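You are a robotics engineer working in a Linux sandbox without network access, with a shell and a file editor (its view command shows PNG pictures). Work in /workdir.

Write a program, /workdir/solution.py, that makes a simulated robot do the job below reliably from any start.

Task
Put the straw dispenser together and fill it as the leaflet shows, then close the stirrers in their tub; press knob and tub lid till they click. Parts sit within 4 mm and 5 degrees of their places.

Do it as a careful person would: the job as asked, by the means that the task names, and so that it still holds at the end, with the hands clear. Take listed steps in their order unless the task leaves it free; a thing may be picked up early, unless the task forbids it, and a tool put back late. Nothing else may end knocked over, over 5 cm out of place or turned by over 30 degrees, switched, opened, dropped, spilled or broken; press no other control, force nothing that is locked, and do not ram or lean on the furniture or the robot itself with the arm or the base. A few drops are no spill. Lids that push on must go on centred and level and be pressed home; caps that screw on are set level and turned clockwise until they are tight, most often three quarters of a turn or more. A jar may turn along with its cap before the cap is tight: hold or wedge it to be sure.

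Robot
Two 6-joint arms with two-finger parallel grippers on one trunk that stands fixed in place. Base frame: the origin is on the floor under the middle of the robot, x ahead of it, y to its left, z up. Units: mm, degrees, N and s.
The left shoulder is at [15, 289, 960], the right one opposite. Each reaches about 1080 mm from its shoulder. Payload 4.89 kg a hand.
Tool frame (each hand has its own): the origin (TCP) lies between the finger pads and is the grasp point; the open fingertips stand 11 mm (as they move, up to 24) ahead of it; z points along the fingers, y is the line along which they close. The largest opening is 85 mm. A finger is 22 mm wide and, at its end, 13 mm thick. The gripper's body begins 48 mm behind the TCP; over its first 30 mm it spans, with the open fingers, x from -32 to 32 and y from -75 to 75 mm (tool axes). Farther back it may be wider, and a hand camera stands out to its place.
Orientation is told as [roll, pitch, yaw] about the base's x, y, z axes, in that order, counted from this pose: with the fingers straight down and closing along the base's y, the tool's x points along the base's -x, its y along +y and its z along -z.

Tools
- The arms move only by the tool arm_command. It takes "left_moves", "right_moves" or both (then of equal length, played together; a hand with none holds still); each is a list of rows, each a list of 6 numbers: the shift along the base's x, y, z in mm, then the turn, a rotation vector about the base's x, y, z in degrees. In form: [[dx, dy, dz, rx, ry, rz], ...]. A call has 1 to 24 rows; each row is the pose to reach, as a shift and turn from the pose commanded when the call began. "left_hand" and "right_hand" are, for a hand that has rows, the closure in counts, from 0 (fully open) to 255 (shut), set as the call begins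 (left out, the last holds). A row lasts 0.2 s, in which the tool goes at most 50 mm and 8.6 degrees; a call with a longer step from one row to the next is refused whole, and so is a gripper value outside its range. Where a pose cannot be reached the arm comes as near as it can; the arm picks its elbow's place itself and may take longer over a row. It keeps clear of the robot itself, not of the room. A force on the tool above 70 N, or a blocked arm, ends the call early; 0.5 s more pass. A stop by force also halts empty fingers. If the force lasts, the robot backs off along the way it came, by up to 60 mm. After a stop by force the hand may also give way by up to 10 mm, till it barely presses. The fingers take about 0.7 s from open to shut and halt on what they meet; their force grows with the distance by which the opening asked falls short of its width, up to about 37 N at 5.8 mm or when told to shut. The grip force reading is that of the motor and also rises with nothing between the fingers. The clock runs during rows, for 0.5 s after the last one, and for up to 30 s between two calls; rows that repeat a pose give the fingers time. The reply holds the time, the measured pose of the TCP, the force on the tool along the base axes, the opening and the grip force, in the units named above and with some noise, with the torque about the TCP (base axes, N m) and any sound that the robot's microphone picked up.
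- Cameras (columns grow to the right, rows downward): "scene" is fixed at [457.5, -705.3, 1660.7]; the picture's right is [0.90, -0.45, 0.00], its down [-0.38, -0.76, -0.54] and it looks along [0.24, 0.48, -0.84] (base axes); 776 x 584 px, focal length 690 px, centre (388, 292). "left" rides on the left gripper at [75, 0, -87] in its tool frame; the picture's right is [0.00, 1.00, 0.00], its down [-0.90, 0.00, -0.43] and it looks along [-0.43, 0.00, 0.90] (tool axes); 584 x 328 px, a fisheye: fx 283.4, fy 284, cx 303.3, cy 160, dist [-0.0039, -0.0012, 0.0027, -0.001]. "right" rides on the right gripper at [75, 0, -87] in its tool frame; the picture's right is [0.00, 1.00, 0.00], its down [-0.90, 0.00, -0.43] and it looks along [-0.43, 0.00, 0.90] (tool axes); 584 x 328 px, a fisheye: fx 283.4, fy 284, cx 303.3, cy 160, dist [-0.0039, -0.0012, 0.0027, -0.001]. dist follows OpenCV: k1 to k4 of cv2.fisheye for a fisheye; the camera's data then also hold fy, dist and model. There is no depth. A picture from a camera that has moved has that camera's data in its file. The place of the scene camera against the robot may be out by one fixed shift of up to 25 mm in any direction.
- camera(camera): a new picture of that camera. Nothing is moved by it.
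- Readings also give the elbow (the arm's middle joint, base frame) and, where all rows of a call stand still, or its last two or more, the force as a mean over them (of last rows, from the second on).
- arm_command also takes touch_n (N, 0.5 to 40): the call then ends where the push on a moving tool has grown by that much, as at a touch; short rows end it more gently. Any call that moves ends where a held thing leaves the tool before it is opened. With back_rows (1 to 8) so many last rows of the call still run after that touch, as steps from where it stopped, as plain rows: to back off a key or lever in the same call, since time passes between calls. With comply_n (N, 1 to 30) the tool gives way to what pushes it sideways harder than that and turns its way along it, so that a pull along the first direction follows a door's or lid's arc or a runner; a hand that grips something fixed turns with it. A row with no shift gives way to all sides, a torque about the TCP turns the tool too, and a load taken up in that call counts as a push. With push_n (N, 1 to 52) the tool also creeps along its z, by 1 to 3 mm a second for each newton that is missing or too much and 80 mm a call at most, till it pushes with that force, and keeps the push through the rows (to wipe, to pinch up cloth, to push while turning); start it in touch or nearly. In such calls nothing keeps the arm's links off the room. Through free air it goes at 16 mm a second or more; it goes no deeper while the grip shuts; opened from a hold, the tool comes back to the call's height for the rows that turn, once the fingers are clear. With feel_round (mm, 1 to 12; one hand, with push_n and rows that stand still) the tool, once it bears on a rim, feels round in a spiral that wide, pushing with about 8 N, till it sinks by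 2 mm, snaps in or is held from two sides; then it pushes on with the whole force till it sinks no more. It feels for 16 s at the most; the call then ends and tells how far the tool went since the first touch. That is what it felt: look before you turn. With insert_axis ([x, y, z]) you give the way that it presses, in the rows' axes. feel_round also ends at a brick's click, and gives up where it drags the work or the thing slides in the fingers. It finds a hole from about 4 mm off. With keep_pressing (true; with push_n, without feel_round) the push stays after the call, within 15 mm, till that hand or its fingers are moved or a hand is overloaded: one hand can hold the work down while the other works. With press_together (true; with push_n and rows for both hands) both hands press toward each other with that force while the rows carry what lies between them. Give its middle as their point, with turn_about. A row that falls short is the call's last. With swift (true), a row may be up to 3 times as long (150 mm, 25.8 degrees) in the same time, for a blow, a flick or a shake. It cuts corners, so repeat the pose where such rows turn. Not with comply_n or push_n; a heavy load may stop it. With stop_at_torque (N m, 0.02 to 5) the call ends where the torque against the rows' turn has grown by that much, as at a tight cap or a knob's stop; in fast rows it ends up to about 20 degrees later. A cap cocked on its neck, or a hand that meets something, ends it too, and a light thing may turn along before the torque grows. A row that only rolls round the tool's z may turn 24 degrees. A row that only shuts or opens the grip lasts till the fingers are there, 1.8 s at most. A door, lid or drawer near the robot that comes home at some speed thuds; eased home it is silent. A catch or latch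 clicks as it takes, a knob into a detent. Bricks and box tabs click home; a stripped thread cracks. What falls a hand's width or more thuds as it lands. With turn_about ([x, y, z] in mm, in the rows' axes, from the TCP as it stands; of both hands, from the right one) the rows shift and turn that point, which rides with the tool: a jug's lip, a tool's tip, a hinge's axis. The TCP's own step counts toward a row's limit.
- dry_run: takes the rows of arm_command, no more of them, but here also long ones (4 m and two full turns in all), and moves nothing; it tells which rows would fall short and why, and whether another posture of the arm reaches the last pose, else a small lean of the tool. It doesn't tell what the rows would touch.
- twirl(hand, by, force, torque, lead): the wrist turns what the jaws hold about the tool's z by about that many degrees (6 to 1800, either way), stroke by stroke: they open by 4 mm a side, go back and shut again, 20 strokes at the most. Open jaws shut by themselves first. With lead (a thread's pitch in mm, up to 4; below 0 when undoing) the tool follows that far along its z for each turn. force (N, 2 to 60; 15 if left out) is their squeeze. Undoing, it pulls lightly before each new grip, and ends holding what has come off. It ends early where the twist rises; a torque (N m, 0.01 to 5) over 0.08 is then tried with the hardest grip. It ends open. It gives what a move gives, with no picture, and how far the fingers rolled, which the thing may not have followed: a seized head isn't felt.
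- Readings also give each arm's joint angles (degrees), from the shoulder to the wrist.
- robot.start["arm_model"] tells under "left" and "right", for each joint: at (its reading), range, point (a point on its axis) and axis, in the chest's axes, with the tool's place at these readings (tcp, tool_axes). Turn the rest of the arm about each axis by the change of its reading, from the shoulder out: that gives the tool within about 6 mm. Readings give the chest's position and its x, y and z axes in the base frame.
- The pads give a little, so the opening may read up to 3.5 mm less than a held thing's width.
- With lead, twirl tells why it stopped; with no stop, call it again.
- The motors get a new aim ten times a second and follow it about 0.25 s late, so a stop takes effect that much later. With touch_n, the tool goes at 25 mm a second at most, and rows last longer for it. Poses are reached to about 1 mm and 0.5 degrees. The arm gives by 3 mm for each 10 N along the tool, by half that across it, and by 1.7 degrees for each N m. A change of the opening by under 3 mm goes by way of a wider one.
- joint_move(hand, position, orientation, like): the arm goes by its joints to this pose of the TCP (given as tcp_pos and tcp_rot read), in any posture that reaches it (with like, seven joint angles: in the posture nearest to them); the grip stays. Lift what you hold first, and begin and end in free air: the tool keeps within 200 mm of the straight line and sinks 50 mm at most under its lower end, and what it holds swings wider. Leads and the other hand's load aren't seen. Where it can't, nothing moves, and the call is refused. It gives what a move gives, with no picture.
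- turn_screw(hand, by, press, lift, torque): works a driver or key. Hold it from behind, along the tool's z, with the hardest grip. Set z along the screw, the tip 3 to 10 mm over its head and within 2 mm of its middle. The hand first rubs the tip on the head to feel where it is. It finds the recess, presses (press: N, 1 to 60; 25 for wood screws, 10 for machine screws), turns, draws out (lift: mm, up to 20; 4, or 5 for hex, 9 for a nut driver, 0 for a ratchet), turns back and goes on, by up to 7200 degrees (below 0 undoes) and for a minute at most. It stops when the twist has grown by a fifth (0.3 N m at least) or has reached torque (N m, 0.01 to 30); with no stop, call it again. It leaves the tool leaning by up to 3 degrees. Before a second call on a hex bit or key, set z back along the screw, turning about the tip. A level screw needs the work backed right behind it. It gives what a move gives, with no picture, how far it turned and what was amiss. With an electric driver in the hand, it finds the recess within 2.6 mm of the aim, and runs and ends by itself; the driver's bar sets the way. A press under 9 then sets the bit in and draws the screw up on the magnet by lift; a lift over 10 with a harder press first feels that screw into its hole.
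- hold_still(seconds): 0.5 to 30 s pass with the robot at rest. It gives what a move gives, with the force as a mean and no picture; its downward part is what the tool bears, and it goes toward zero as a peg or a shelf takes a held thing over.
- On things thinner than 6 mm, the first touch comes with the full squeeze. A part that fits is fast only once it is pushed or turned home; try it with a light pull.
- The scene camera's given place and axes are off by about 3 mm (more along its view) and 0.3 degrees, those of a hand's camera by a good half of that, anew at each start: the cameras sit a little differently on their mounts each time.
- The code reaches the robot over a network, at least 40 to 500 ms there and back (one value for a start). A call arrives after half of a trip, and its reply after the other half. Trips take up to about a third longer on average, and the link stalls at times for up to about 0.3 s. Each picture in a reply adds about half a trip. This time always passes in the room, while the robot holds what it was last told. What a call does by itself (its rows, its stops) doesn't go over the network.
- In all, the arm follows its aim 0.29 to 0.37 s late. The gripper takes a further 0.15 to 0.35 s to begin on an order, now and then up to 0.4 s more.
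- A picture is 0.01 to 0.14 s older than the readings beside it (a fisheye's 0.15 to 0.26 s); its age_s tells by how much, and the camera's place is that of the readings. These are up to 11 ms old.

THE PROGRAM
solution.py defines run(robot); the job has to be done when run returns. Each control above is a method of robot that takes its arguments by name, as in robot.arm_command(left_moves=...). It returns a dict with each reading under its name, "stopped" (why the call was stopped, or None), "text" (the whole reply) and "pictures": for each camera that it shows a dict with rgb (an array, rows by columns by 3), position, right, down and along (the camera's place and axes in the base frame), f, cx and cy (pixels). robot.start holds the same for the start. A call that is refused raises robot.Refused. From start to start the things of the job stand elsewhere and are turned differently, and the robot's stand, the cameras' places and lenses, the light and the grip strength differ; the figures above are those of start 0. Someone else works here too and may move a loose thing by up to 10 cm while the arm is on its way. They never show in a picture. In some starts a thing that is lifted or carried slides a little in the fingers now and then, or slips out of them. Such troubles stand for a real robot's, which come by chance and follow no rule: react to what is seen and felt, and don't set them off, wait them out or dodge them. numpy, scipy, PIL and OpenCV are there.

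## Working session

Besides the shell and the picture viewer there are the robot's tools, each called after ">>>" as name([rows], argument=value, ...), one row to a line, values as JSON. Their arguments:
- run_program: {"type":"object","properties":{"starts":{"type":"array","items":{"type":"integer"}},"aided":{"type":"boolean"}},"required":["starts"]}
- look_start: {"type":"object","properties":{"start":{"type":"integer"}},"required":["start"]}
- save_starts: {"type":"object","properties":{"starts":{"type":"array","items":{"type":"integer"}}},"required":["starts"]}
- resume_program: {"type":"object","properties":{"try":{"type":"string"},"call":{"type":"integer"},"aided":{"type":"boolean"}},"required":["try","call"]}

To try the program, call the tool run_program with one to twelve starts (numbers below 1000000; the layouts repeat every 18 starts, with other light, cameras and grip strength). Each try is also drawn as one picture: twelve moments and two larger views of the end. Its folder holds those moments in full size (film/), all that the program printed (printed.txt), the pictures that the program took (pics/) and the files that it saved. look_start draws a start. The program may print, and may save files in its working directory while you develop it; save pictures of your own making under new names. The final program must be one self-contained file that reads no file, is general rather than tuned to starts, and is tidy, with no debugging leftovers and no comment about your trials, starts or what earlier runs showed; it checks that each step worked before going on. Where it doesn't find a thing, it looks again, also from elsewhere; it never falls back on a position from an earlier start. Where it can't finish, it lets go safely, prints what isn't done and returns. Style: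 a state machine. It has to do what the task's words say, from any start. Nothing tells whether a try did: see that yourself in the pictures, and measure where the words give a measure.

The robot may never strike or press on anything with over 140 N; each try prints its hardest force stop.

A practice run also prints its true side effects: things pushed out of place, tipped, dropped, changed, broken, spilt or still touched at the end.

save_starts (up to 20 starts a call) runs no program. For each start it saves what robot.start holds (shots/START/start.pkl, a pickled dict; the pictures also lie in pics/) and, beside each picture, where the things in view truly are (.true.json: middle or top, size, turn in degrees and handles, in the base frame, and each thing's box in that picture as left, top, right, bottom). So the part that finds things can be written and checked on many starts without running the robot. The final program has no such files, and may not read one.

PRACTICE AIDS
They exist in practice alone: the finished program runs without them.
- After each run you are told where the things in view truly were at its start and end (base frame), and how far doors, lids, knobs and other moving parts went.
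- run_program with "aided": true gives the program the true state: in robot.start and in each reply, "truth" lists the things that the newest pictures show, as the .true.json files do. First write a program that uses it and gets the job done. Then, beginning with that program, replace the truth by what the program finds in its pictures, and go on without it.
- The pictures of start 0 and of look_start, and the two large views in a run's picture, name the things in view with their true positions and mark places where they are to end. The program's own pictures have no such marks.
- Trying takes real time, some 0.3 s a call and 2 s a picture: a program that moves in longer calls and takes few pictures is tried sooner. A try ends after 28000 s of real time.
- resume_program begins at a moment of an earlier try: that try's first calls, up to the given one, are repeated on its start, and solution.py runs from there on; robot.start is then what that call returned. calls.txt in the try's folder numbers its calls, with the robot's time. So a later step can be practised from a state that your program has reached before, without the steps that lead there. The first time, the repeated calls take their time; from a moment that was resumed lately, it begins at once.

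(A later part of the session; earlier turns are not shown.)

```bash
cd /workdir; cat src/40_arm.py src/50_cell.py
```

```text
# ---------------------------------------------------------------- arms

JOINT_RANGE = np.array([[-170, 170], [-95, 112], [14, 154], [-66, 273], [20, 160], [-175, 175]], float)
SHOULDER = np.array([60.0, -420.0, 960.0])
MIRRORS = {"right": np.eye(4), "left": np.diag([1.0, -1, 1, 1])}


def joints_for(side, T):
    """Joint angles (elbow up, wrist over the tool) for a tool pose; None out of reach."""
    T = MIRRORS[side] @ T
    x, z = T[:3, 0], T[:3, 2]
    wrist = T[:3, 3] - 242 * z - SHOULDER
    distance = np.hypot(*wrist[:2])
    if distance < 200:
        return None
    pan = np.arctan2(wrist[1], wrist[0]) - np.arcsin(134 / distance)
    ahead, aside = np.array([np.cos(pan), np.sin(pan), 0]), np.array([-np.sin(pan), np.cos(pan), 0])
    link = unit(np.cross(z, aside))
    out, up = (wrist - 100 * link) @ ahead, (wrist - 100 * link)[2]
    cos = (out ** 2 + up ** 2 - 425 ** 2 - 392 ** 2) / (2 * 425 * 392)
    if abs(cos) > 1:
        return None
    elbow = np.arccos(cos)
    lift = np.arctan2(out, up) - np.arctan2(392 * np.sin(elbow), 425 + 392 * cos)
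    q = np.degrees([pan, lift, elbow, lift + elbow + np.arctan2(link[2], link @ ahead),
                    np.arccos(z @ aside), np.arctan2(np.cross(x, link) @ z, -link @ x)])
    return q if np.all((q > JOINT_RANGE[:, 0] + 2) & (q < JOINT_RANGE[:, 1] - 2)) else None


def arm_frames(side, q):
    """Frames at the elbow, the three wrist joints and the tool."""
    elbow = shift(*SHOULDER) @ turn(z=q[0]) @ turn(y=q[1]) @ shift(0, 7, 425)
    first = elbow @ turn(y=q[2]) @ shift(z=392)
    second = first @ turn(y=-q[3]) @ shift(y=127)
    third = second @ shift(x=100) @ turn(x=90 - q[4])
    tool = third @ turn(z=-q[5]) @ shift(z=-242) @ DOWN
    return [MIRRORS[side] @ frame @ MIRRORS[side] for frame in (elbow, first, second, third, tool)]


def arm_solids(side, q):
    """Solids that hold the upper arm, the forearm and the wrist."""
    elbow, first, second, third, _ = arm_frames(side, q)
    out = MIRRORS[side][1, 1]
    return [box((-58, -115 + 75 * out, -270), (58, 115 + 75 * out, 58), elbow),
            box((-45, -45, -392), (45, 45, 0), first), box((-44, -60 + 25 * out, -44), (44, 60 + 25 * out, 44), first),
            box((-58, -44, -44), (58, 44, 44), second), box((-42, -42, -100), (42, 42, 58), third)]


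def paced(poses, speed, spin=7.0):
    """Rows along a chain of poses: at most speed mm and spin degrees each, easing in and out."""
    steps = [step_between(a, b) for a, b in zip(poses, poses[1:])]
    lengths = np.array([max(norm(s[:3]) / speed, norm(s[3:]) / spin) + 1e-6 for s in steps])
    marks = np.r_[0, np.cumsum(lengths)]
    count = int(np.ceil(marks[-1])) + (2 if speed > 12 and marks[-1] > 0.5 else 0)
    rates = np.minimum(1, np.minimum(np.arange(count) + 1, count - np.arange(count)) / 3 + (speed <= 12))
    while rates.sum() < marks[-1]:
        rates = np.insert(rates, count // 2, 1)
    rows = []
    for mark in np.cumsum(rates) / rates.sum() * marks[-1]:
        k = min(np.searchsorted(marks, mark) - 1, len(steps) - 1)
        rows.append(stepped(poses[k], steps[k] * (mark - marks[k]) / lengths[k]))
    return rows


class Arm:
    """One arm with its gripper and camera."""

    def __init__(self, cell, side):
        self.cell, self.side = cell, side
        self.lens = Lens()
        self.aim = self.tool
        self.load = None            # name of the held thing
        self.grasp = None           # the tool's pose in that thing's frame
        self.open_view = None       # some view with the fingers open, to plan others by

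    def reading(self, name):
        return self.cell.readings[f"{self.side}_{name}"]

    @property
    def tool(self):
        T = shift(*self.reading("tcp_pos"))
        T[:3, :3] = Rotation.from_euler("xyz", self.reading("tcp_rot"), degrees=True).as_matrix()
        return T @ DOWN

    @property
    def opening(self):
        return float(np.clip(self.reading("opening"), 0, 85))

    @property
    def joints(self):
        return np.delete(self.reading("joint angles"), 2)

    @property
    def force(self):
        return np.array(self.cell.readings.get(f"{self.side}_mean force", self.reading("ft_force")))

    @property
    def held(self):
        """The pose of the held thing."""
        return self.tool @ inv(self.grasp)

    @property
    def carried(self):
        """The solids of the held thing in the tool's frame."""
        return moved(inv(self.grasp), shape_of(self.load).solids) if self.load else []

    @property
    def solids(self):
        return moved(self.tool, hand_solids(round(self.opening))) + arm_solids(self.side, self.joints)

    def send(self, poses, width=None, **options):
        """One call. Returns why it was cut short, or None."""
        options[f"{self.side}_moves"] = [step_between(self.aim, T).tolist() for T in poses]
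        if width is not None:
            options[f"{self.side}_hand"] = int(np.clip(round(255 - 3 * width), 0, 255))
        reply = self.cell.call("arm_command", **options)
        short = "short" in reply["text"] and not reply["stopped"]
        self.aim = self.tool if reply["stopped"] or short else poses[-1]
        return reply["stopped"] or ("fell short" if short else None)

    def follow(self, poses, speed=45, spin=7.0, width=None, rest=1):
        rows = paced([self.aim] + poses, speed, spin)
        rows += rows[-1:] * rest
        for k in range(0, len(rows), 24):
            stopped = self.send(rows[k:k + 24], width)
            if stopped:
                raise Trouble(f"the {self.side} arm was stopped: {stopped}")

    def settle(self, T):
        """Go to a pose close by, and trim the aim if the tool comes to rest well off it."""
        for _ in range(3):
            self.follow([T], 12, rest=2)
            error = step_between(self.tool, T)
            if np.abs(error[:3]).max() < 0.65 and np.abs(error[3:]).max() < 0.4:
                break
            self.aim = stepped(T, -0.6 * error)

    def feel(self, T, force, speed=5):
        """Go straight to T, but stop at a touch. Returns how much of the way is left."""
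        way = unit(T[:3, 3] - self.aim[:3, 3])
        rows = paced([self.aim, T], speed) + [T] * 2
        stopped = any(self.send(rows[k:k + 24], touch_n=force) for k in range(0, len(rows), 24))
        left = float((T[:3, 3] - self.tool[:3, 3]) @ way)
        if stopped:
            self.aim = shift(*-left * way) @ T
        return left

    def grip(self, width):
        self.send([self.aim] * 3, width)

    def look(self):
        picture = self.cell.robot.camera(camera=self.side)["pictures"][self.side]
        view = View(picture, self.lens, self.tool, round(self.opening), self.cell.other(self).solids)
        if self.opening > 80:
            self.open_view = view
        return view


# ---------------------------------------------------------------- the room and ways through it

TABLE_TOP = box((300, -1200, 600), (1500, 1200, TABLE))
TRUNK = box((-250, -130, 0), (100, 130, 1100))
ROOM = [TABLE_TOP, TRUNK]
BOARDS = ["board 1", "board 2"]             # the right one and the left one
GRIP_PLAY = (2, 1, 1, 0.5, 0.7, 1)          # how far a held thing may be off, in the tool's frame
GRIP_LEEWAY = (7, 1, 7, 0.5, 7, 1)          # and how far once it has slid
OVER_ALL = TABLE + 142          # nothing loose on the table is taller


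def shape_of(name):
    return SHAPES.get(name) or SHAPES[name.split()[0]]


def shoulder(side):
    return place(MIRRORS[side], SHOULDER)


def strain(side, T):
    """A cost for being far from the shoulder, or near the end of the arm's reach or of the wrist's roll."""
    q = joints_for(side, T)
    return np.inf if q is None else 2 * max(0, 32 - q[2]) + max(0, abs(q[5]) - 155) + 0.01 * norm(T[:3, 3] - shoulder(side))


def within_reach(side, T, inwards=0):
    """Joint angles for the pose drawn towards the shoulder, at least by the given way, until it is reached with ease."""
    towards = unit((shoulder(side) - T[:3, 3]) * [1, 1, 0])
    for way in range(inwards, inwards + 300, 10):
        q = joints_for(side, shift(*way * towards) @ T)
        if q is not None and (q[2] > 22 or way == 0):
            return q
    return None


def clearance(side, T, opening, obstacles, carried=()):
    q = joints_for(side, T)
    if q is None:
        return -99.0
    return gap(moved(T, hand_solids(round(opening)) + list(carried)) + arm_solids(side, q), obstacles)


def route(side, start, goal, opening, obstacles, carried=(), floor=OVER_ALL, margin=16):
    """Poses that lead up, across and down to the goal, no higher than need be; None if there is no way."""
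    ends = [(T, clearance(side, T, opening, obstacles, carried)) for T in (start, goal)]

    def clear(T):
        wanted = min([margin] + [room - 1.5 + 0.12 * max(apart(T, end)[0] - 40, 0) for end, room in ends])
        return clearance(side, T, opening, obstacles, carried) >= wanted

    if joints_for(side, goal) is None:
        return None
    lowest = min(start[2, 3], goal[2, 3])
    if norm((goal - start)[:2, 3]) > 90:
        hanging = max(T[2, 3] - wire(moved(T, hand_solids(0)[:1] + list(carried)), 500)[:, 2].min() for T, _ in ends)
        lowest = max(lowest, floor + hanging)
    for level, inwards in sorted(itertools.product(range(0, 400, 20), (0, 60, 130, 220)), key=sum):
        a, b = (within_reach(side, raised(T, max(0, lowest + level - T[2, 3])), inwards) for T, _ in ends)
        if a is None or b is None:
            continue
        across = np.linspace(a, b, int(np.abs((b - a) * [3, 3, 2, 1, 1, 1]).max() / 8) + 2)
        path = [arm_frames(side, q)[-1] for q in across] + [goal]
        if all(clear(T) for T in paced([start] + path, 25)[::-1]):
            return path
    return None


class Cell:
    """The robot, what is known about the things around it, and moves that keep clear of them."""

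    def __init__(self, robot):
        self.robot, self.readings = robot, robot.start
        self.arms = {side: Arm(self, side) for side in MIRRORS}
        self.poses = {}             # things on the table, in the base frame
        self.fitted = {}            # parts that are in place, in the case's frame
        self.snags = []             # tool poses on the way to which the fingers met something
        self.clicks = 0

    def call(self, name, **arguments):
        try:
            self.readings = getattr(self.robot, name)(**arguments)
        except self.robot.Refused as refusal:
            raise Trouble(f"a call was refused: {refusal}") from refusal
        self.clicks += bool(re.search("heard:.*(click|snap)", self.readings["text"]))
        return self.readings

    def other(self, arm):
        return next(other for other in self.arms.values() if other is not arm)

    def solids(self, *without):
        things = dict(self.poses)
        if "case" in things:
            things.update({name: things["case"] @ T for name, T in self.fitted.items()})
        return [solid for name, T in things.items() if name not in without for solid in moved(T, shape_of(name).solids)]

    def blockers(self, *names):
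        """What may hide these things from a camera, besides what is in them."""
        return self.solids(*names, *BOARDS, *(self.fitted if "case" in names else ()))

    def shape(self, name):
        """A thing's shape; that of the case is partly hidden by what has been put into it."""
        shape = copy.copy(shape_of(name))
        if name == "case":
            shape.hiders = shape.hiders + [s for part, T in self.fitted.items() for s in moved(T, shape_of(part).solids)]
        return shape

    def obstacles(self, arm):
        other = self.other(arm)
        return self.solids() + ROOM + other.solids + moved(other.tool, other.carried)

    def route(self, arm, goal, opening, margin=16):
        floor = TABLE if arm.load == "case" else OVER_ALL
        return route(arm.side, arm.aim, goal, opening, self.obstacles(arm), arm.carried, floor, margin)

    def travel(self, arm, goal, width=None):
        opening = max(arm.opening, width or 0)
        path = self.route(arm, goal, opening) or self.route(arm, goal, opening, margin=6)
        if path is None:
            raise Trouble(f"no clear way for the {arm.side} arm")
        pace = (18, 4) if arm.load == "case" else (36, 6.5) if arm.load else (48, 8.2)
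        arm.follow(path, *pace, width, rest=2)
        if not arm.load:
            arm.aim = stepped(arm.aim, 0.3 * step_between(arm.aim, arm.tool))

    def park(self, arm):
        goal = shift(*place(MIRRORS[arm.side], np.array([480.0, -480, 1060])))
        if apart(arm.aim, goal)[0] > 20:
            self.travel(arm, goal @ turn(z=np.clip(heading(arm.aim @ DOWN), -100, 100)) @ DOWN)

    def view(self, arm, point, yaw, height, aside=0.0):
        """A picture of a point, taken with the TCP about that high over it and the picture's width across yaw."""
        self.park(self.other(arm))
        obstacles = self.obstacles(arm)
        outwards = np.cross(unit((point - shoulder(arm.side)) * [1, 1, 0]), Z)
        options = []
        for tilt, higher, extra in itertools.product((0, 15, 30, 45), (0, 40, 90, 150), range(-135, 181, 45)):
            T = shift(*point) @ turn(*tilt * outwards) @ turn(z=yaw + extra) @ shift(15 + aside, 0, height + higher) @ DOWN
            q = joints_for(arm.side, T)
            if q is not None and q[2] > 20:
                cost = 2 * tilt + higher + 80 * abs(np.sin(np.radians(extra))) + 0.2 * np.abs(q - arm.joints).max()
                options.append((cost, T))
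        for _, T in sorted(options, key=lambda option: option[0]):
            if clearance(arm.side, T, 85, obstacles) > 20 and self.route(arm, T, 85):
                self.travel(arm, T, 85)
                return arm.look()
        raise Trouble(f"the {arm.side} hand has no view of that place")

    def stand_by(self, holder, own_view, stops):
        """Bring the other hand to where its camera adds most to the holder's own view of its load,
        clear of the poses that the holder will pass. Returns whether there is such a place."""
        arm, shape, T = self.other(holder), shape_of(holder.load), holder.held
        obstacles, blockers = self.obstacles(arm), self.blockers() + holder.solids
        for U in stops:
            obstacles += moved(U, hand_solids(85) + holder.carried) + arm_solids(holder.side, joints_for(holder.side, U))

        def information(view):
            rows = view.edges(shape, T, blockers if view is not own_view else ())
            leverage = view.leverage(rows, holder.tool)
            return leverage.T @ leverage

        known = information(own_view) + np.diag(1 / np.square(GRIP_LEEWAY))
        corners = place(inv(holder.grasp), shape.corners)
        weights = np.r_[1, 1, 1, np.radians(norm(np.cross(corners[:, None], np.eye(3))).max(0))] ** 2
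        camera, options = place(inv(arm.open_view.tool), arm.open_view.frame[:3, 3]), []
        for yaw, tilt, distance in itertools.product(range(0, 360, 15), (45, 58, 70), (270, 340, 420)):
            sight = shift(*place(T, shape.middle)) @ turn(z=yaw) @ turn(y=-tilt) @ shift(z=distance)
            U = sight @ turn(y=24) @ DOWN @ shift(*-camera)
            if strain(arm.side, U) < 30 and clearance(arm.side, U, 85, obstacles) > 28:
                view = arm.open_view.displaced(U @ inv(arm.open_view.tool))
                view.others = []
                doubt = np.sqrt(np.diag(np.linalg.inv(known + information(view))) @ weights)
                options.append((doubt + 0.04 * strain(arm.side, U), U))
        for _, U in sorted(options, key=lambda option: option[0])[:12]:
            if self.route(arm, U, 85):
                self.travel(arm, U, 85)
                return True
        return False
```

```bash
cd /workdir; cat src/60_parts.py
```

```text
# ---------------------------------------------------------------- how the parts are held and where they go

class Part:
    """width, opening: between the fingers while it is held, and while they come down around it.
    holds: (cost, place and attitude of the grip in the part's frame, how far the fingertips reach past it).
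    seat: its place in the case's frame. entry: where it comes from. push: the force that tells it has arrived.
    nudge: by how much the aim is varied when it catches. drop: how far above its seat it may be let go.
    rest: where it comes to lie, if not at its seat. slack: how far from there it may be found."""

    def __init__(self, width, opening, holds, seat, entry, push=6, nudge=1.5, drop=0, squeeze=12, loosen=14,
                 rest=None, slack=(4, 4, 4, 5, 5, 5), clicks=False, dip=None):
        self.width, self.opening, self.squeeze, self.loosen, self.dip = width, opening, squeeze, loosen, dip
        self.holds = sorted(((cost, T @ DOWN @ shift(z=depth - fingertip(width))) for cost, T, depth in holds),
                            key=lambda hold: hold[0])
        self.seat, self.entry, self.push, self.nudge, self.drop = seat, np.array(entry, float), push, nudge, drop
        self.rest, self.slack, self.clicks = seat if rest is None else rest, np.array(slack, float), clicks


# How a long part that barely fits is threaded in: its height over its seat and its pitch while one end feels for the
# side of the case, how far it feels, how far from that side it then keeps, and the force that tells of a catch.
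Dip = collections.namedtuple("Dip", "height pitch reach play force")


def round_holds(height, depth, leans):
    return [(1.5 * abs(a), shift(z=height) @ turn(z=yaw) @ turn(y=a), depth) for yaw in range(0, 360, 30) for a in leans]


def spare_holds(height, depth, leans):
    """Slanting holds, by which a toppled part is taken up."""
    return [(100 + cost / 2, T, depth) for cost, T, _ in round_holds(height, depth, leans + tuple(-a for a in leans))]


def edge_holds(places, depth, leans):
    """Holds on an edge that runs along x; the hand may lean along it."""
    return [(cost + abs(a), shift(*point) @ turn(z=yaw) @ turn(y=a), depth - 0.1 * abs(a))
            for cost, point, yaws in places for yaw in yaws for a in leans]


BOTH = (0, 180)
RING = shift(-173, 13, 8)
PARTS = {
    "case": Part(4, 26, edge_holds([(0, (-19, 53.8, 124.5), BOTH)], 38, (0, -15, 15)), np.eye(4), (0, 0, 18), push=16,
                 loosen=18),
    "trough": Part(3, 24, edge_holds([(0.3 * abs(abs(x) - 30), (x, -27.5, 12), [180 * (x > 0)]) for x in (-60, -30, 30, 60)]
                                     + [(12, (x, -27.5, 12), BOTH) for x in (-30, 0, 30)], 6, (0, -15, 15, -30, 30)),
                   shift(0, -57, 8) @ turn(x=5) @ shift(y=29), (0, 0, 128), push=5, nudge=1.2, loosen=12,
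                   rest=shift(0, -30.5, 8)),
    "roller": Part(30, 39, [(15 - cant + abs(a), shift(-28 * way) @ turn(x=cant) @ turn(z=90 - 90 * way) @ turn(y=a), 6)
                            for cant in (15, 8, 0) for way in (1, -1) for a in (0, -15, 15)],
                   shift(z=44.5), (0, 0, 101), push=12, nudge=0.4, drop=28, loosen=5, dip=Dip(81.8, 2.5, 2, 0.2, 12)),
    "knob": Part(30, 44, [(a ** 2 / 16 + yaw / 20 + 2 * abs(cant), shift(x) @ turn(x=cant) @ turn(y=a) @ turn(z=yaw), depth)
                          for x, a, depth in ((3, 12, 3.9), (3, 20, 2.4), (3, 50, 3), (-3, -45, 3))
                          for yaw in BOTH for cant in (0, -12, 12, -22, 22)],
                 shift(132, 0, 46), (24, 0, 0), push=8, nudge=1, loosen=8, rest=shift(131.5, 0, 45), clicks=True),
    "window": Part(6, 26, edge_holds([(0, (-25, 0, 77.5), [0]), (0, (25, 0, 77.5), [180])], 18, (0, -15, 15)),
                   shift(0, -17.6, 40.6), (0, 0, 92), push=8, nudge=0.8, loosen=10, dip=Dip(87.2, 3.5, 4, 1.3, 2.2)),
    "straw": Part(10, 19, [(cost + abs(a), shift(-15 * way) @ turn(z=90 - 90 * way) @ turn(y=a), depth - 0.19 * abs(a))
                           for cost, depth in ((0, 5), (10, 3.5)) for way in (1, -1) for a in (0, -12, 12)],
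                  shift(0, 18, 104), (0, 0, 38), push=4, squeeze=4, loosen=8, rest=shift(0, 10, 62),
                  slack=(14, 36, 20, 5, 8, 12)),
    "cover": Part(24, 50, [(cost + 25 * abs(np.cos(np.radians(heading(T)))), T, depth)
                           for cost, T, depth in round_holds(40.5, 9, (0, -15, 15, -25, 25))],
                  shift(0, 13.5, 113.5), (0, 0, 24), nudge=2),
    "tub": Part(50, 72, round_holds(104, 14, (0, -15, 15)) + spare_holds(98, 8, (30, 45, 60, 75)), RING, (0, 0, 42),
                push=5, squeeze=5),
    "bundle": Part(24, 46, round_holds(108, 8, (0, -12, 12)) + spare_holds(102, 2.5, (45, 58)),
                   RING @ shift(z=4), (0, 0, 124), push=4, drop=34, loosen=6, slack=(16, 16, 5, 12, 12, 5)),
    "lid": Part(59, 76, round_holds(6, 3.5, (0,)), RING @ shift(z=111), (0, 0, 20), push=28, nudge=1,
                clicks=True),
}
ORDER = ["trough", "roller", "knob", "window", "straw 1", "straw 2", "straw 3", "straw 4", "cover", "tub", "bundle", "lid"]
APPROACH = shift(z=-45)


def part_of(name):
    return PARTS[name.split()[0]]


def seating(part, side, hold, case, obstacles):
    """The cost of setting a part in with this hold, and how far above its seat the hand has to let go."""
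    seated = case @ part.seat @ hold
    entry = case @ shift(*part.entry) @ part.seat @ hold
    cost = max(strain(side, T) for T in (seated, entry, seated @ APPROACH))
    if cost < np.inf and clearance(side, entry, part.width, obstacles) > 4:
        for drop in range(0, part.drop + 1, 2):
            T = raised(seated, drop)
            room = min(clearance(side, U, part.width + part.loosen, obstacles) for U in (T, T @ APPROACH))
            if room > 1.5:
                return cost + drop + 3 * max(0, 8 - room), drop
    return np.inf, None


def picking(part, side, T, obstacles, snags):
    """The cost of taking hold of a part with the tool at T, and how far the fingers can open there."""
    cost = max(strain(side, U) for U in (T, T @ APPROACH, raised(T, 30)))
    cost += 200 * sum(norm((U - T)[:3, 3]) < 10 and abs(U[:3, 1] @ T[:3, 1]) > 0.8 for U in snags)
    for narrow, opening in enumerate((part.opening, part.width + 8, part.width + 4.5)) if cost < np.inf else ():
        room = min(clearance(side, U, opening, obstacles) for U in (T, T @ APPROACH))
        if room > 0.8 - 0.5 * narrow:
            return cost + 4 * max(0, 8 - room) + 40 * narrow, opening
        if room < -0.5 * (opening - part.width):
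            break
    return np.inf, None


Plan = collections.namedtuple("Plan", "cost side pose hold opening drop home", defaults=[None] * 6)


def plan(cell, name, case, gone=(), part=None):
    """The easiest way to take a part from where it lies to its seat in a case at the given pose."""
    part, best = part or part_of(name), Plan(np.inf)
    obstacles = cell.solids(name, *gone) + ROOM
    twins, known = shape_of(name).twins(cell.poses[name]), {}
    for (cost, hold), side in itertools.product(part.holds, MIRRORS):
        if cost >= best.cost:
            break
        takes = []
        for T in twins:
            key = side, ((T @ hold).round(1) + 0).tobytes()
            if key not in known:
                known[key] = picking(part, side, T @ hold, obstacles, cell.snags)
            if cost + known[key][0] < best.cost:
                takes.append((T, *known[key]))
        seat_cost, drop = seating(part, side, hold, case, obstacles) if takes else (np.inf, None)
        for T, pick_cost, opening in takes if seat_cost < np.inf else ():
            roll = abs(joints_for(side, T @ hold)[5] - joints_for(side, case @ part.seat @ hold)[5])
            total = cost + pick_cost + seat_cost + 0.05 * roll + 0.5 * lean(T @ hold @ DOWN) * shape_of(name).toppled(T)
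            best = min(best, Plan(total, side, T, hold, opening, drop), key=lambda option: option.cost)
    return best


def plan_home(cell, name, home):
    """The easiest way to lay a stray part back where it was first seen, from where it can be taken with another hold."""
    part, shape, plans = copy.copy(part_of(name)), shape_of(name), [Plan(np.inf)]
    part.seat, part.entry, part.drop = np.eye(4), 35 * Z, 0
    if shape.toppled(cell.poses[name]) or apart(cell.poses[name], home)[0] > 10:
        plans += [plan(cell, name, T, part=part)._replace(home=T) for T in (home, home @ turn(z=180))
                  if gap(moved(T, shape.solids), cell.blockers(name)) > 3]
    return min(plans, key=lambda option: option.cost)


def effort(cell, names, case):
    """The cost of fitting these parts, one after the other, with the case at the given pose."""
    standing, cell.poses["case"] = cell.poses["case"], case
    total = 0
    for k in reversed(range(len(names))):
        total += plan(cell, names[k], case, names[:k]).cost if total < np.inf else 0
    cell.poses["case"] = standing
    return total


def stations(cell):
    """Free places for the case between the boards, the likeliest first: knob end to the right, ring to the left."""
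    right, left = (cell.poses[name][:3, 3] for name in BOARDS)
    bench = shift(*(right + left) / 2) @ turn(z=heading(cell.poses[BOARDS[0]]))
    shape, others, places = SHAPES["case"], cell.solids("case", *cell.fitted), []
    for x, y, yaw in itertools.product(range(-120, 61, 30), range(-100, 101, 10), range(-180, 180, 10)):
        T = bench @ shift(x, y) @ turn(z=yaw) @ shift(*-shape.middle[:2])
        if place(inv(bench) @ T, shape.corners)[:, 0].min() > -185 and gap(moved(T, shape.solids[:2]), others) > 9:
            turned = apart(T, cell.poses["case"])[1]
            places.append((abs((yaw + 270) % 360 - 180) + 0.5 * turned + 0.2 * abs(x + 60) + 0.3 * abs(y), T))
    chosen = []
    for _, T in sorted(places, key=lambda option: option[0]):
        if all(sum(apart(T, U) * np.array([1, 2.5])) > 45 for U in chosen):
            chosen.append(T)
            yield T


def best_station(cell, names):
    """Where the case should stand for these parts; None if it is well where it is."""
    best, station, tried = effort(cell, names, cell.poses["case"]) - 100, None, 0
    for T in stations(cell) if best > 30 * len(names) else ():
        move = plan(cell, "case", T, cell.fitted)
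        cost = move.cost + effort(cell, names, T) if move.cost < np.inf else np.inf
        if cost < best:
            obstacles = cell.solids("case", *cell.fitted) + ROOM
            path = route(move.side, raised(move.pose @ move.hold, 18), raised(T @ move.hold, 18), 2, obstacles,
                         moved(inv(move.hold), SHAPES["case"].solids), TABLE)
            cost += max(U[2, 3] for U in path) - path[-1][2, 3] if path else np.inf
        if cost < best:
            best, station = cost, T
        tried += 1 if cost < np.inf else 0.1
        if tried > 6 and best < np.inf:
            break
    return station
```

```bash
cd /workdir; cat src/70_job.py
```

```text
# ---------------------------------------------------------------- the job, as a state machine

LOOKOUTS = {"right": [(520, -130, 0), (720, -130, 0), (800, -380, 20), (740, -380, 0), (520, -380, 0)],
            "left": [(520, 30, 0), (720, 30, 0), (800, 280, 20), (740, 280, 0), (520, 280, 0)]}
BENCH = (430, 1020, -680, 560)
STRAWS = [name for name in ORDER if name.startswith("straw")]
KITS = [[STRAWS, ["roller"], ["knob"], ["trough"]], [["cover"], ["tub"], ["bundle"], ["lid"], ["window"]]]
CASE_PLAY = (1, 1, 0, 0, 0, 0.3)
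CAMERA_PLAY = (1, 1, 1, 0.1, 0.1, 0.1)
CASE_WEIGHT = 13.0
NUDGES = [(0, 0), (1, 0), (0, 1), (0, -1), (-1, 0)]
PATIENCE = 16               # troubles with one part before giving up
SURVEYS = 6                 # and looks over the whole table for it


def around(T, reach, further=0):
    return T[0, 3] - reach, T[0, 3] + reach + further, T[1, 3] - reach, T[1, 3] + reach


class Astray(Trouble):
    """A thing is not where it was thought to be."""


class Caught(Trouble):
    """A part did not go home; the next attempt aims a little differently."""


class Misheld(Trouble):
    """A part cannot be set in as it now sits in the fingers."""


class Job:
    """Each state does one step, checks it and returns the next state. Trouble leads to recover."""

    def __init__(self, robot):
        self.cell = Cell(robot)
        self.todo = list(ORDER)
        self.arm = self.cell.arms["right"]
        self.plan = None
        self.homes = {}             # where things stood at the first look
        self.station = None         # where the case is being moved to
        self.views = []             # close pictures of the part in turn
        self.watched = False        # whether the other hand stands by with its camera
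        self.way_out = []           # poses that lead the hand back into free air
        self.surveyed = False       # whether the table is believed to be as last seen
        self.retake = False         # whether the load is to be set down and taken anew
        self.calibrated = set()
        self.troubles = collections.Counter()
        self.catches = collections.Counter()
        self.surveys = collections.Counter()
        self.away = 1               # along the case, away from the end of a long part that caught last

    def run(self):
        state = self.survey
        while state:
            try:
                state = state()
            except Trouble as trouble:
                print(f"{self.name}, {state.__name__}: {trouble}")
                self.surveyed &= not isinstance(trouble, Astray)
                self.troubles[self.name] += 1
                self.catches[self.name] += isinstance(trouble, Caught)
                self.retake = isinstance(trouble, Misheld) or self.troubles[self.name] % 5 == 0
                state = self.recover if self.troubles[self.name] < PATIENCE else self.give_up

    @property
    def name(self):
        return self.todo[0] if self.todo else "end"

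    @property
    def part(self):
        return part_of(self.name)

    @property
    def shape(self):
        return self.cell.shape(self.name)

    @property
    def base(self):
        """The frame in which the seat of the part in turn is given."""
        return self.station if self.name == "case" else self.cell.poses["case"]

    def aim(self, back=0.0, offset=np.eye(4)):
        """The tool pose that has the held part at its seat (back=0) or at its entry (back=1), or offset from there."""
        a, b = self.part.nudge * np.array(NUDGES[self.catches[self.name] % len(NUDGES)])
        nudge = shift(0, b, a) if self.part.entry[0] else shift(self.away * a, min(b, 1), 0)
        return self.base @ shift(*back * self.part.entry) @ nudge @ self.part.seat @ offset @ self.arm.grasp

    def holding(self):
        part = self.part
        return max(part.width - 4.5, part.width - part.squeeze + 1, 1) < self.arm.opening < part.width + 2.5

    # ------------------------------------------------------------ finding

    def note(self, names, views, region, before, yaws=None):
        """Find things that look alike: in their region, or else anywhere on the bench and perhaps toppled.
        What is not in turn and shows nowhere clearly is taken to be where it was a moment ago."""
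        cell, names, best = self.cell, [name for name in names if name not in self.cell.fitted], []
        hints = [before[name] for name in names if name in before]
        for where in (region, BENCH) if names else ():
            shape = cell.shape(names[0])
            fits = find(shape, views, where, cell.blockers(*names), len(names) + 3, yaws, hints, where is BENCH)[:len(names)]
            if len(fits) == len(names) and (not best or fits[-1].share > best[-1].share + 0.05):
                best = fits
            if best and best[-1].share > (0.7 if shape.radius < 150 else 0.45):
                break
        can_wait = len(hints) == len(names) and self.name not in names
        if best and best[-1].share > (0.55 if can_wait else 0.4):
            cell.poses.update(zip(names, sorted((fit.pose for fit in best), key=lambda T: T[0, 3])))
        elif can_wait:
            cell.poses.update(zip(names, hints))
        else:
            raise Astray(f"the {names[0].split()[0]} is not to be seen")

    def survey(self):
        """Look over the whole table, from other places each time, and closer where a part was last seen."""
        cell, views, aside = self.cell, [], 35 * self.surveys[self.name] % 90
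        self.surveys[self.name] += 1
        if self.surveys[self.name] > SURVEYS:
            return self.give_up
        for side, lookouts in LOOKOUTS.items():
            arm = cell.arms[side]
            cell.park(cell.other(arm))
            for x, y, tilt in lookouts:
                cell.travel(arm, shift(x - aside, y + aside, 1080) @ turn(y=-tilt) @ DOWN, 85)
                views.append(arm.look())
        if self.name in cell.poses:
            spot = np.r_[cell.poses[self.name][:2, 3], TABLE]
            views += [cell.view(self.arm, spot + offset, 0, 240) for offset in ((-50, -40, 0), (50, 0, 0), (-30, 60, 0))]
        before, cell.poses = cell.poses, {}
        try:
            self.note(BOARDS, views, BENCH, before)
            for name, T in zip(BOARDS, sorted((cell.poses[name] for name in BOARDS), key=lambda T: T[1, 3])):
                cell.poses[name] = T if T[0, 0] > 0 else T @ turn(z=180)
            middle = (cell.poses[BOARDS[0]] + cell.poses[BOARDS[1]]) / 2
            self.note(["case"], views, around(middle, 230), before)
            self.note(["leaflet"], views, around(shift(x=290) @ middle, 170), before, range(-10, 11))
            for board, kit in zip(BOARDS, KITS):
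                for names in kit:
                    self.note(names, views, around(cell.poses[board], 230, 60), before)
        finally:
            cell.poses = before | cell.poses
        self.homes, self.surveyed = self.homes or dict(cell.poses), True
        return self.arrange

    def confirm(self, name, views, fit, hiders=()):
        """Take over a fit at a thing's known place, unless it is poor or a place near by agrees better with the views."""
        cell, shape = self.cell, self.cell.shape(name)
        for other in find(shape, views, around(fit.pose, 125), cell.blockers(name) + list(hiders), 2)[:1]:
            if other.share > max(fit.share + 0.1, 0.5) and gap_between(other.pose, fit.pose, shape) > 6:
                cell.poses[name] = other.pose
                raise Astray(f"the {name} has moved")
        if fit.share < 0.4:
            raise Astray(f"the {name} is not where it was")
        cell.poses[name] = fit.pose

    def gauge(self, arm):
        """Measure the case from close by, and with it how this hand's camera sits on its mount."""
        cell, shape, case = self.cell, self.cell.shape("case"), self.cell.poses["case"]
        views = [cell.view(arm, place(case, np.array([x, 0, 70.0])), heading(case) + yaw, 130)
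                 for x, yaw in ((-90, 90), (40, 90), (-30, 0))]
        self.confirm("case", views, refine(shape, case, views, shape.play, cell.blockers("case"), ROUGH))
        cell.poses["case"] = refine(shape, cell.poses["case"], views, shape.play, cell.blockers("case"), PATIENT,
                                    calibrate=arm.side not in self.calibrated).pose
        self.calibrated.add(arm.side)

    def case_views(self, view, hiders=()):
        """Measure the case in the hand's own view and in the other hand's, and make both agree about it."""
        cell, shape = self.cell, self.cell.shape("case")
        views = [view] + ([cell.other(self.arm).look()] if self.watched else [])
        blockers = cell.blockers("case") + list(hiders)
        self.confirm("case", views, refine(shape, cell.poses["case"], views, CASE_PLAY, blockers, ROUGH), hiders)
        case = cell.poses["case"]
        fits = [refine(shape, case, [view], CAMERA_PLAY, blockers, pivot=inv(case) @ view.frame) for view in views]
        return [view.displaced(case @ inv(fit.pose)) for view, fit in zip(views, fits)]

    # ------------------------------------------------------------ one part after the other

    def arrange(self):
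        """Move the case first if a hand could not get at every seat."""
        self.todo = [name for name in self.todo if name != "case"]
        upright = [name for name in self.todo if not shape_of(name).toppled(self.cell.poses[name])]
        self.station = best_station(self.cell, upright) if "cover" in self.todo else None
        if self.station is not None:
            self.todo.insert(0, "case")
        return self.choose

    def choose(self):
        if not self.todo:
            return self.finish
        self.plan = plan(self.cell, self.name, self.base, self.cell.fitted if self.name == "case" else ())
        if self.plan.side is None and self.name != "case":
            self.plan = plan_home(self.cell, self.name, self.homes[self.name])
        if self.plan.side is None:
            raise Astray("no hand can take it to its seat")
        self.arm = self.cell.arms[self.plan.side]
        for arm in (self.cell.other(self.arm), self.arm):
            if arm.side not in self.calibrated:
                self.gauge(arm)
                return self.choose
        return self.locate

    def locate(self):
        cell, T = self.cell, self.cell.poses[self.name]
        top = place(T, self.shape.middle * (1 if self.shape.toppled(T) else np.array([1, 1, 1.7])))
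        self.views = [cell.view(self.arm, top, heading(T) + 90, 110, aside) for aside in (-30, 30)]
        self.confirm(self.name, self.views, refine_either_way(self.shape, T, self.views, cell.blockers(self.name), ROUGH))
        side = self.arm.side
        self.choose()
        return self.pick if self.arm.side == side else self.locate

    def pick(self):
        cell, arm, part, T, hold = self.cell, self.arm, self.part, self.plan.pose, self.plan.hold
        cell.travel(arm, T @ hold @ APPROACH, self.plan.opening)
        view, blockers, play = arm.look(), cell.blockers(self.name), self.shape.play_at(T)
        if refine(self.shape, T, [view], play / 4, blockers, ROUGH).share < 0.35:
            raise Astray("it is not where it was")
        T = refine(self.shape, T, self.views + [view], play, blockers).pose
        arm.settle(T @ hold @ APPROACH)
        self.way_out = [arm.aim]
        if arm.feel(T @ hold, 6) > 2:
            cell.snags.append(T @ hold)
            raise Astray("the fingers met something on the way down")
        arm.grip(part.width - part.squeeze)
        if not self.holding():
            raise Astray(f"the fingers closed to {arm.opening:.1f} mm")
        off = (inv(T @ hold) @ arm.tool)[:3, 3]
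        arm.load, arm.grasp = self.name, hold @ shift(off[0], 0, off[2])
        del cell.poses[self.name]
        self.way_out = []
        arm.follow([raised(arm.aim, 18 if self.name == "case" else 35)], 8, rest=2)
        if self.name == "case" and arm.force[2] > -CASE_WEIGHT / 2:
            raise Misheld("it has not come off the table")
        return self.carry if self.plan.home is None else self.put_back

    def carry(self):
        if apart(self.arm.aim, self.aim(back=1))[0] > 10:
            self.cell.park(self.cell.other(self.arm))
            self.watched = False
            self.cell.travel(self.arm, self.aim(back=1))
        if not self.holding():
            raise Astray("it has left the fingers")
        return self.insert if self.name == "case" else self.align

    def align(self):
        """Measure the case, and how the part sits in the fingers."""
        cell, arm = self.cell, self.arm
        view = arm.look()
        self.watched = self.watched or cell.stand_by(arm, view, [self.aim(back=0.5), self.aim()])
        views = self.case_views(view, moved(arm.held, self.shape.solids))
        fits = []
        for swing in (0, -14, 14, -27, 27, -40, 40):
            grasp = arm.grasp @ turn(y=swing)
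            fits.append(track(self.shape, arm.tool @ inv(grasp), views, GRIP_PLAY, GRIP_LEEWAY, cell.blockers(), grasp))
            if fits[0].share > 0.5:
                break
        fit = max(fits, key=lambda fit: fit.share + 0.1 * (fit is fits[0]))
        if fit.share < 0.3:
            raise Trouble("it is not to be seen in the fingers")
        pitch = step_between(arm.held, fit.pose)[3:] @ self.base[:3, 1]
        self.away = np.sign(pitch) if abs(pitch) > 1.5 else self.away
        arm.grasp = inv(fit.pose) @ arm.tool
        if max(apart(arm.grasp, self.plan.hold)) > 5:
            cost, drop = seating(self.part, arm.side, arm.grasp, self.base, cell.solids() + ROOM)
            if cost == np.inf:
                raise Misheld("it has slid too far in the fingers")
            self.plan = self.plan._replace(drop=drop)
        arm.settle(self.aim(back=1))
        return self.thread if self.part.dip else self.insert

    def thread(self):
        """Dip one end of a long part in and feel for the side there; only then bring the other end in."""
        arm, dip = self.arm, self.part.dip
        self.way_out = [self.aim(back=1)]
        start, end = (self.aim(offset=shift(x, 0, dip.height) @ turn(y=dip.pitch)) for x in (-dip.reach, dip.reach + 1))
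        arm.follow([raised(start, 14), start], 4)
        arm.feel(end, 2.5, 0.5)
        touched_at = np.clip((inv(self.base) @ arm.held)[0, 3], 0.5 - dip.reach, dip.reach)
        arm.grasp = shift(touched_at - dip.play) @ arm.grasp
        arm.follow([self.aim(offset=shift(z=dip.height) @ turn(y=dip.pitch))], 2)
        if arm.feel(self.aim(offset=shift(z=dip.height - 14)), dip.force, 1.5) > 3:
            raise Caught("it caught on the way in")
        return self.insert

    def insert(self):
        cell, arm, part = self.cell, self.arm, self.part
        self.way_out, clicks = [self.aim(back=1)], cell.clicks
        beyond = 0 if self.plan.drop or self.name in STRAWS else 2 + 0.35 * part.push
        goal = raised(self.aim(back=-beyond / norm(part.entry)), self.plan.drop)
        short = arm.feel(goal, part.push) - beyond
        if not self.holding():
            raise Astray("it has left the fingers")
        if short > 3 and self.name != "case":
            raise Caught(f"it caught {short:.1f} mm short of its seat")
        if part.clicks and cell.clicks == clicks:
            raise Caught("it did not click")
        return self.release

    def release(self):
        arm = self.arm
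        self.let_go(self.part.width + self.part.loosen)
        if self.name == "trough":
            front = -self.base[:3, 1]
            way = 11 + (self.base @ self.part.seat @ arm.grasp - arm.tool)[:3, 3] @ front
            arm.feel(shift(*way * front) @ arm.aim, 2.5, 1)
            arm.follow([shift(*-4 * front) @ arm.aim], 5)
        self.withdraw()
        return self.check

    def let_go(self, opening):
        arm = self.arm
        if arm.force[2] > 4:
            arm.follow([arm.tool @ shift(z=-0.5)], 5)
        arm.grip(opening)
        self.cell.poses[arm.load], arm.load, self.way_out = arm.held, None, [arm.aim @ APPROACH]

    def withdraw(self):
        self.arm.follow([self.arm.aim @ APPROACH], 10, rest=2)
        self.way_out = []

    def check(self):
        """See that the part lies at its place; if it is seen elsewhere, it is taken up again."""
        cell, arm, name, part = self.cell, self.arm, self.name, self.part
        if name == "case":
            cell.poses[name] = shift(*cell.poses[name][:2, 3], TABLE) @ turn(z=heading(cell.poses[name]))
            self.todo.pop(0)
            self.gauge(arm)
            return self.choose
        views = self.case_views(arm.look())
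        rest, freedom, blockers = cell.poses["case"] @ part.rest, self.shape.play > 0, cell.blockers(name, *STRAWS)
        for yaw in (None, 90, 0):
            if yaw is not None:
                views.append(cell.view(arm, place(rest, self.shape.middle * [1, 1, 2]), heading(rest) + yaw, 150))
            fit = track(self.shape, rest, views, 0.3 * part.slack * freedom, part.slack * freedom, blockers)
            seated = np.all(np.abs(step_between(np.eye(4), inv(rest) @ fit.pose)) < part.slack)
            log("check", name, fmt(inv(rest) @ fit.pose), round(fit.share, 2))
            if seated and fit.share > 0.3:
                break
        if not part.clicks and not (seated and fit.share > 0.3):
            cell.poses[name] = fit.pose
            raise Trouble("it does not lie at its place") if fit.share > 0.45 else Astray("it is not to be seen at its place")
        del cell.poses[name]
        cell.fitted[self.todo.pop(0)] = part.rest
        return self.choose

    # ------------------------------------------------------------ trouble and the end

    def back_out(self):
        """Bring the hand back into free air, open unless it holds the part."""
        arm = self.arm
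        if arm.load and not self.holding():
            self.cell.poses[arm.load], arm.load, self.surveyed = self.plan.pose, None, False
        if self.way_out:
            if not arm.load:
                arm.grip(max(self.plan.opening, arm.opening))
            way, self.way_out = self.way_out, []
            arm.follow(way, 8, rest=2)

    def recover(self):
        cell, arm = self.cell, self.arm
        self.back_out()
        if not arm.load:
            return self.choose if self.surveyed or not self.todo else self.survey
        if self.retake or self.plan.home is not None:
            return self.put_back
        if not self.surveyed and arm.load != "case":
            self.watched = False
            self.gauge(cell.other(arm))
            cell.park(cell.other(arm))
            self.surveyed = True
        return self.carry

    def put_back(self):
        """Set the load down where it was taken up or where it belongs, to take it anew."""
        cell, arm = self.cell, self.arm
        spot = self.plan.pose if self.plan.home is None else self.plan.home
        T = spot @ arm.grasp
        cell.park(cell.other(arm))
        self.watched = False
        cell.travel(arm, raised(T, 18 if arm.load == "case" else 35))
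        self.way_out = [arm.aim]
        arm.feel(raised(T, -4), 4)
        self.let_go(self.plan.opening)
        self.withdraw()
        cell.poses[self.name] = spot
        return self.choose if self.surveyed else self.survey

    def put_down(self):
        """Lower the load on to whatever is under it."""
        self.arm.feel(raised(self.arm.aim, TABLE - self.arm.aim[2, 3]), 4)
        self.let_go(self.part.opening)
        self.withdraw()

    def clear_table(self):
        for arm in (self.cell.other(self.arm), self.arm):
            self.cell.park(arm)

    def finish(self):
        self.clear_table()
        print("The dispenser is put together and filled, and the stirrer tub is closed.")

    def give_up(self):
        for step in (self.back_out, self.put_back, self.put_down, self.clear_table):
            try:
                if self.arm.load or step in (self.back_out, self.clear_table):
                    step()
            except Trouble as trouble:
                print(f"{step.__name__}: {trouble}")
        print("Not done:", ", ".join(self.todo) or "parking the arms")


def run(robot):
    Job(robot).run()
```

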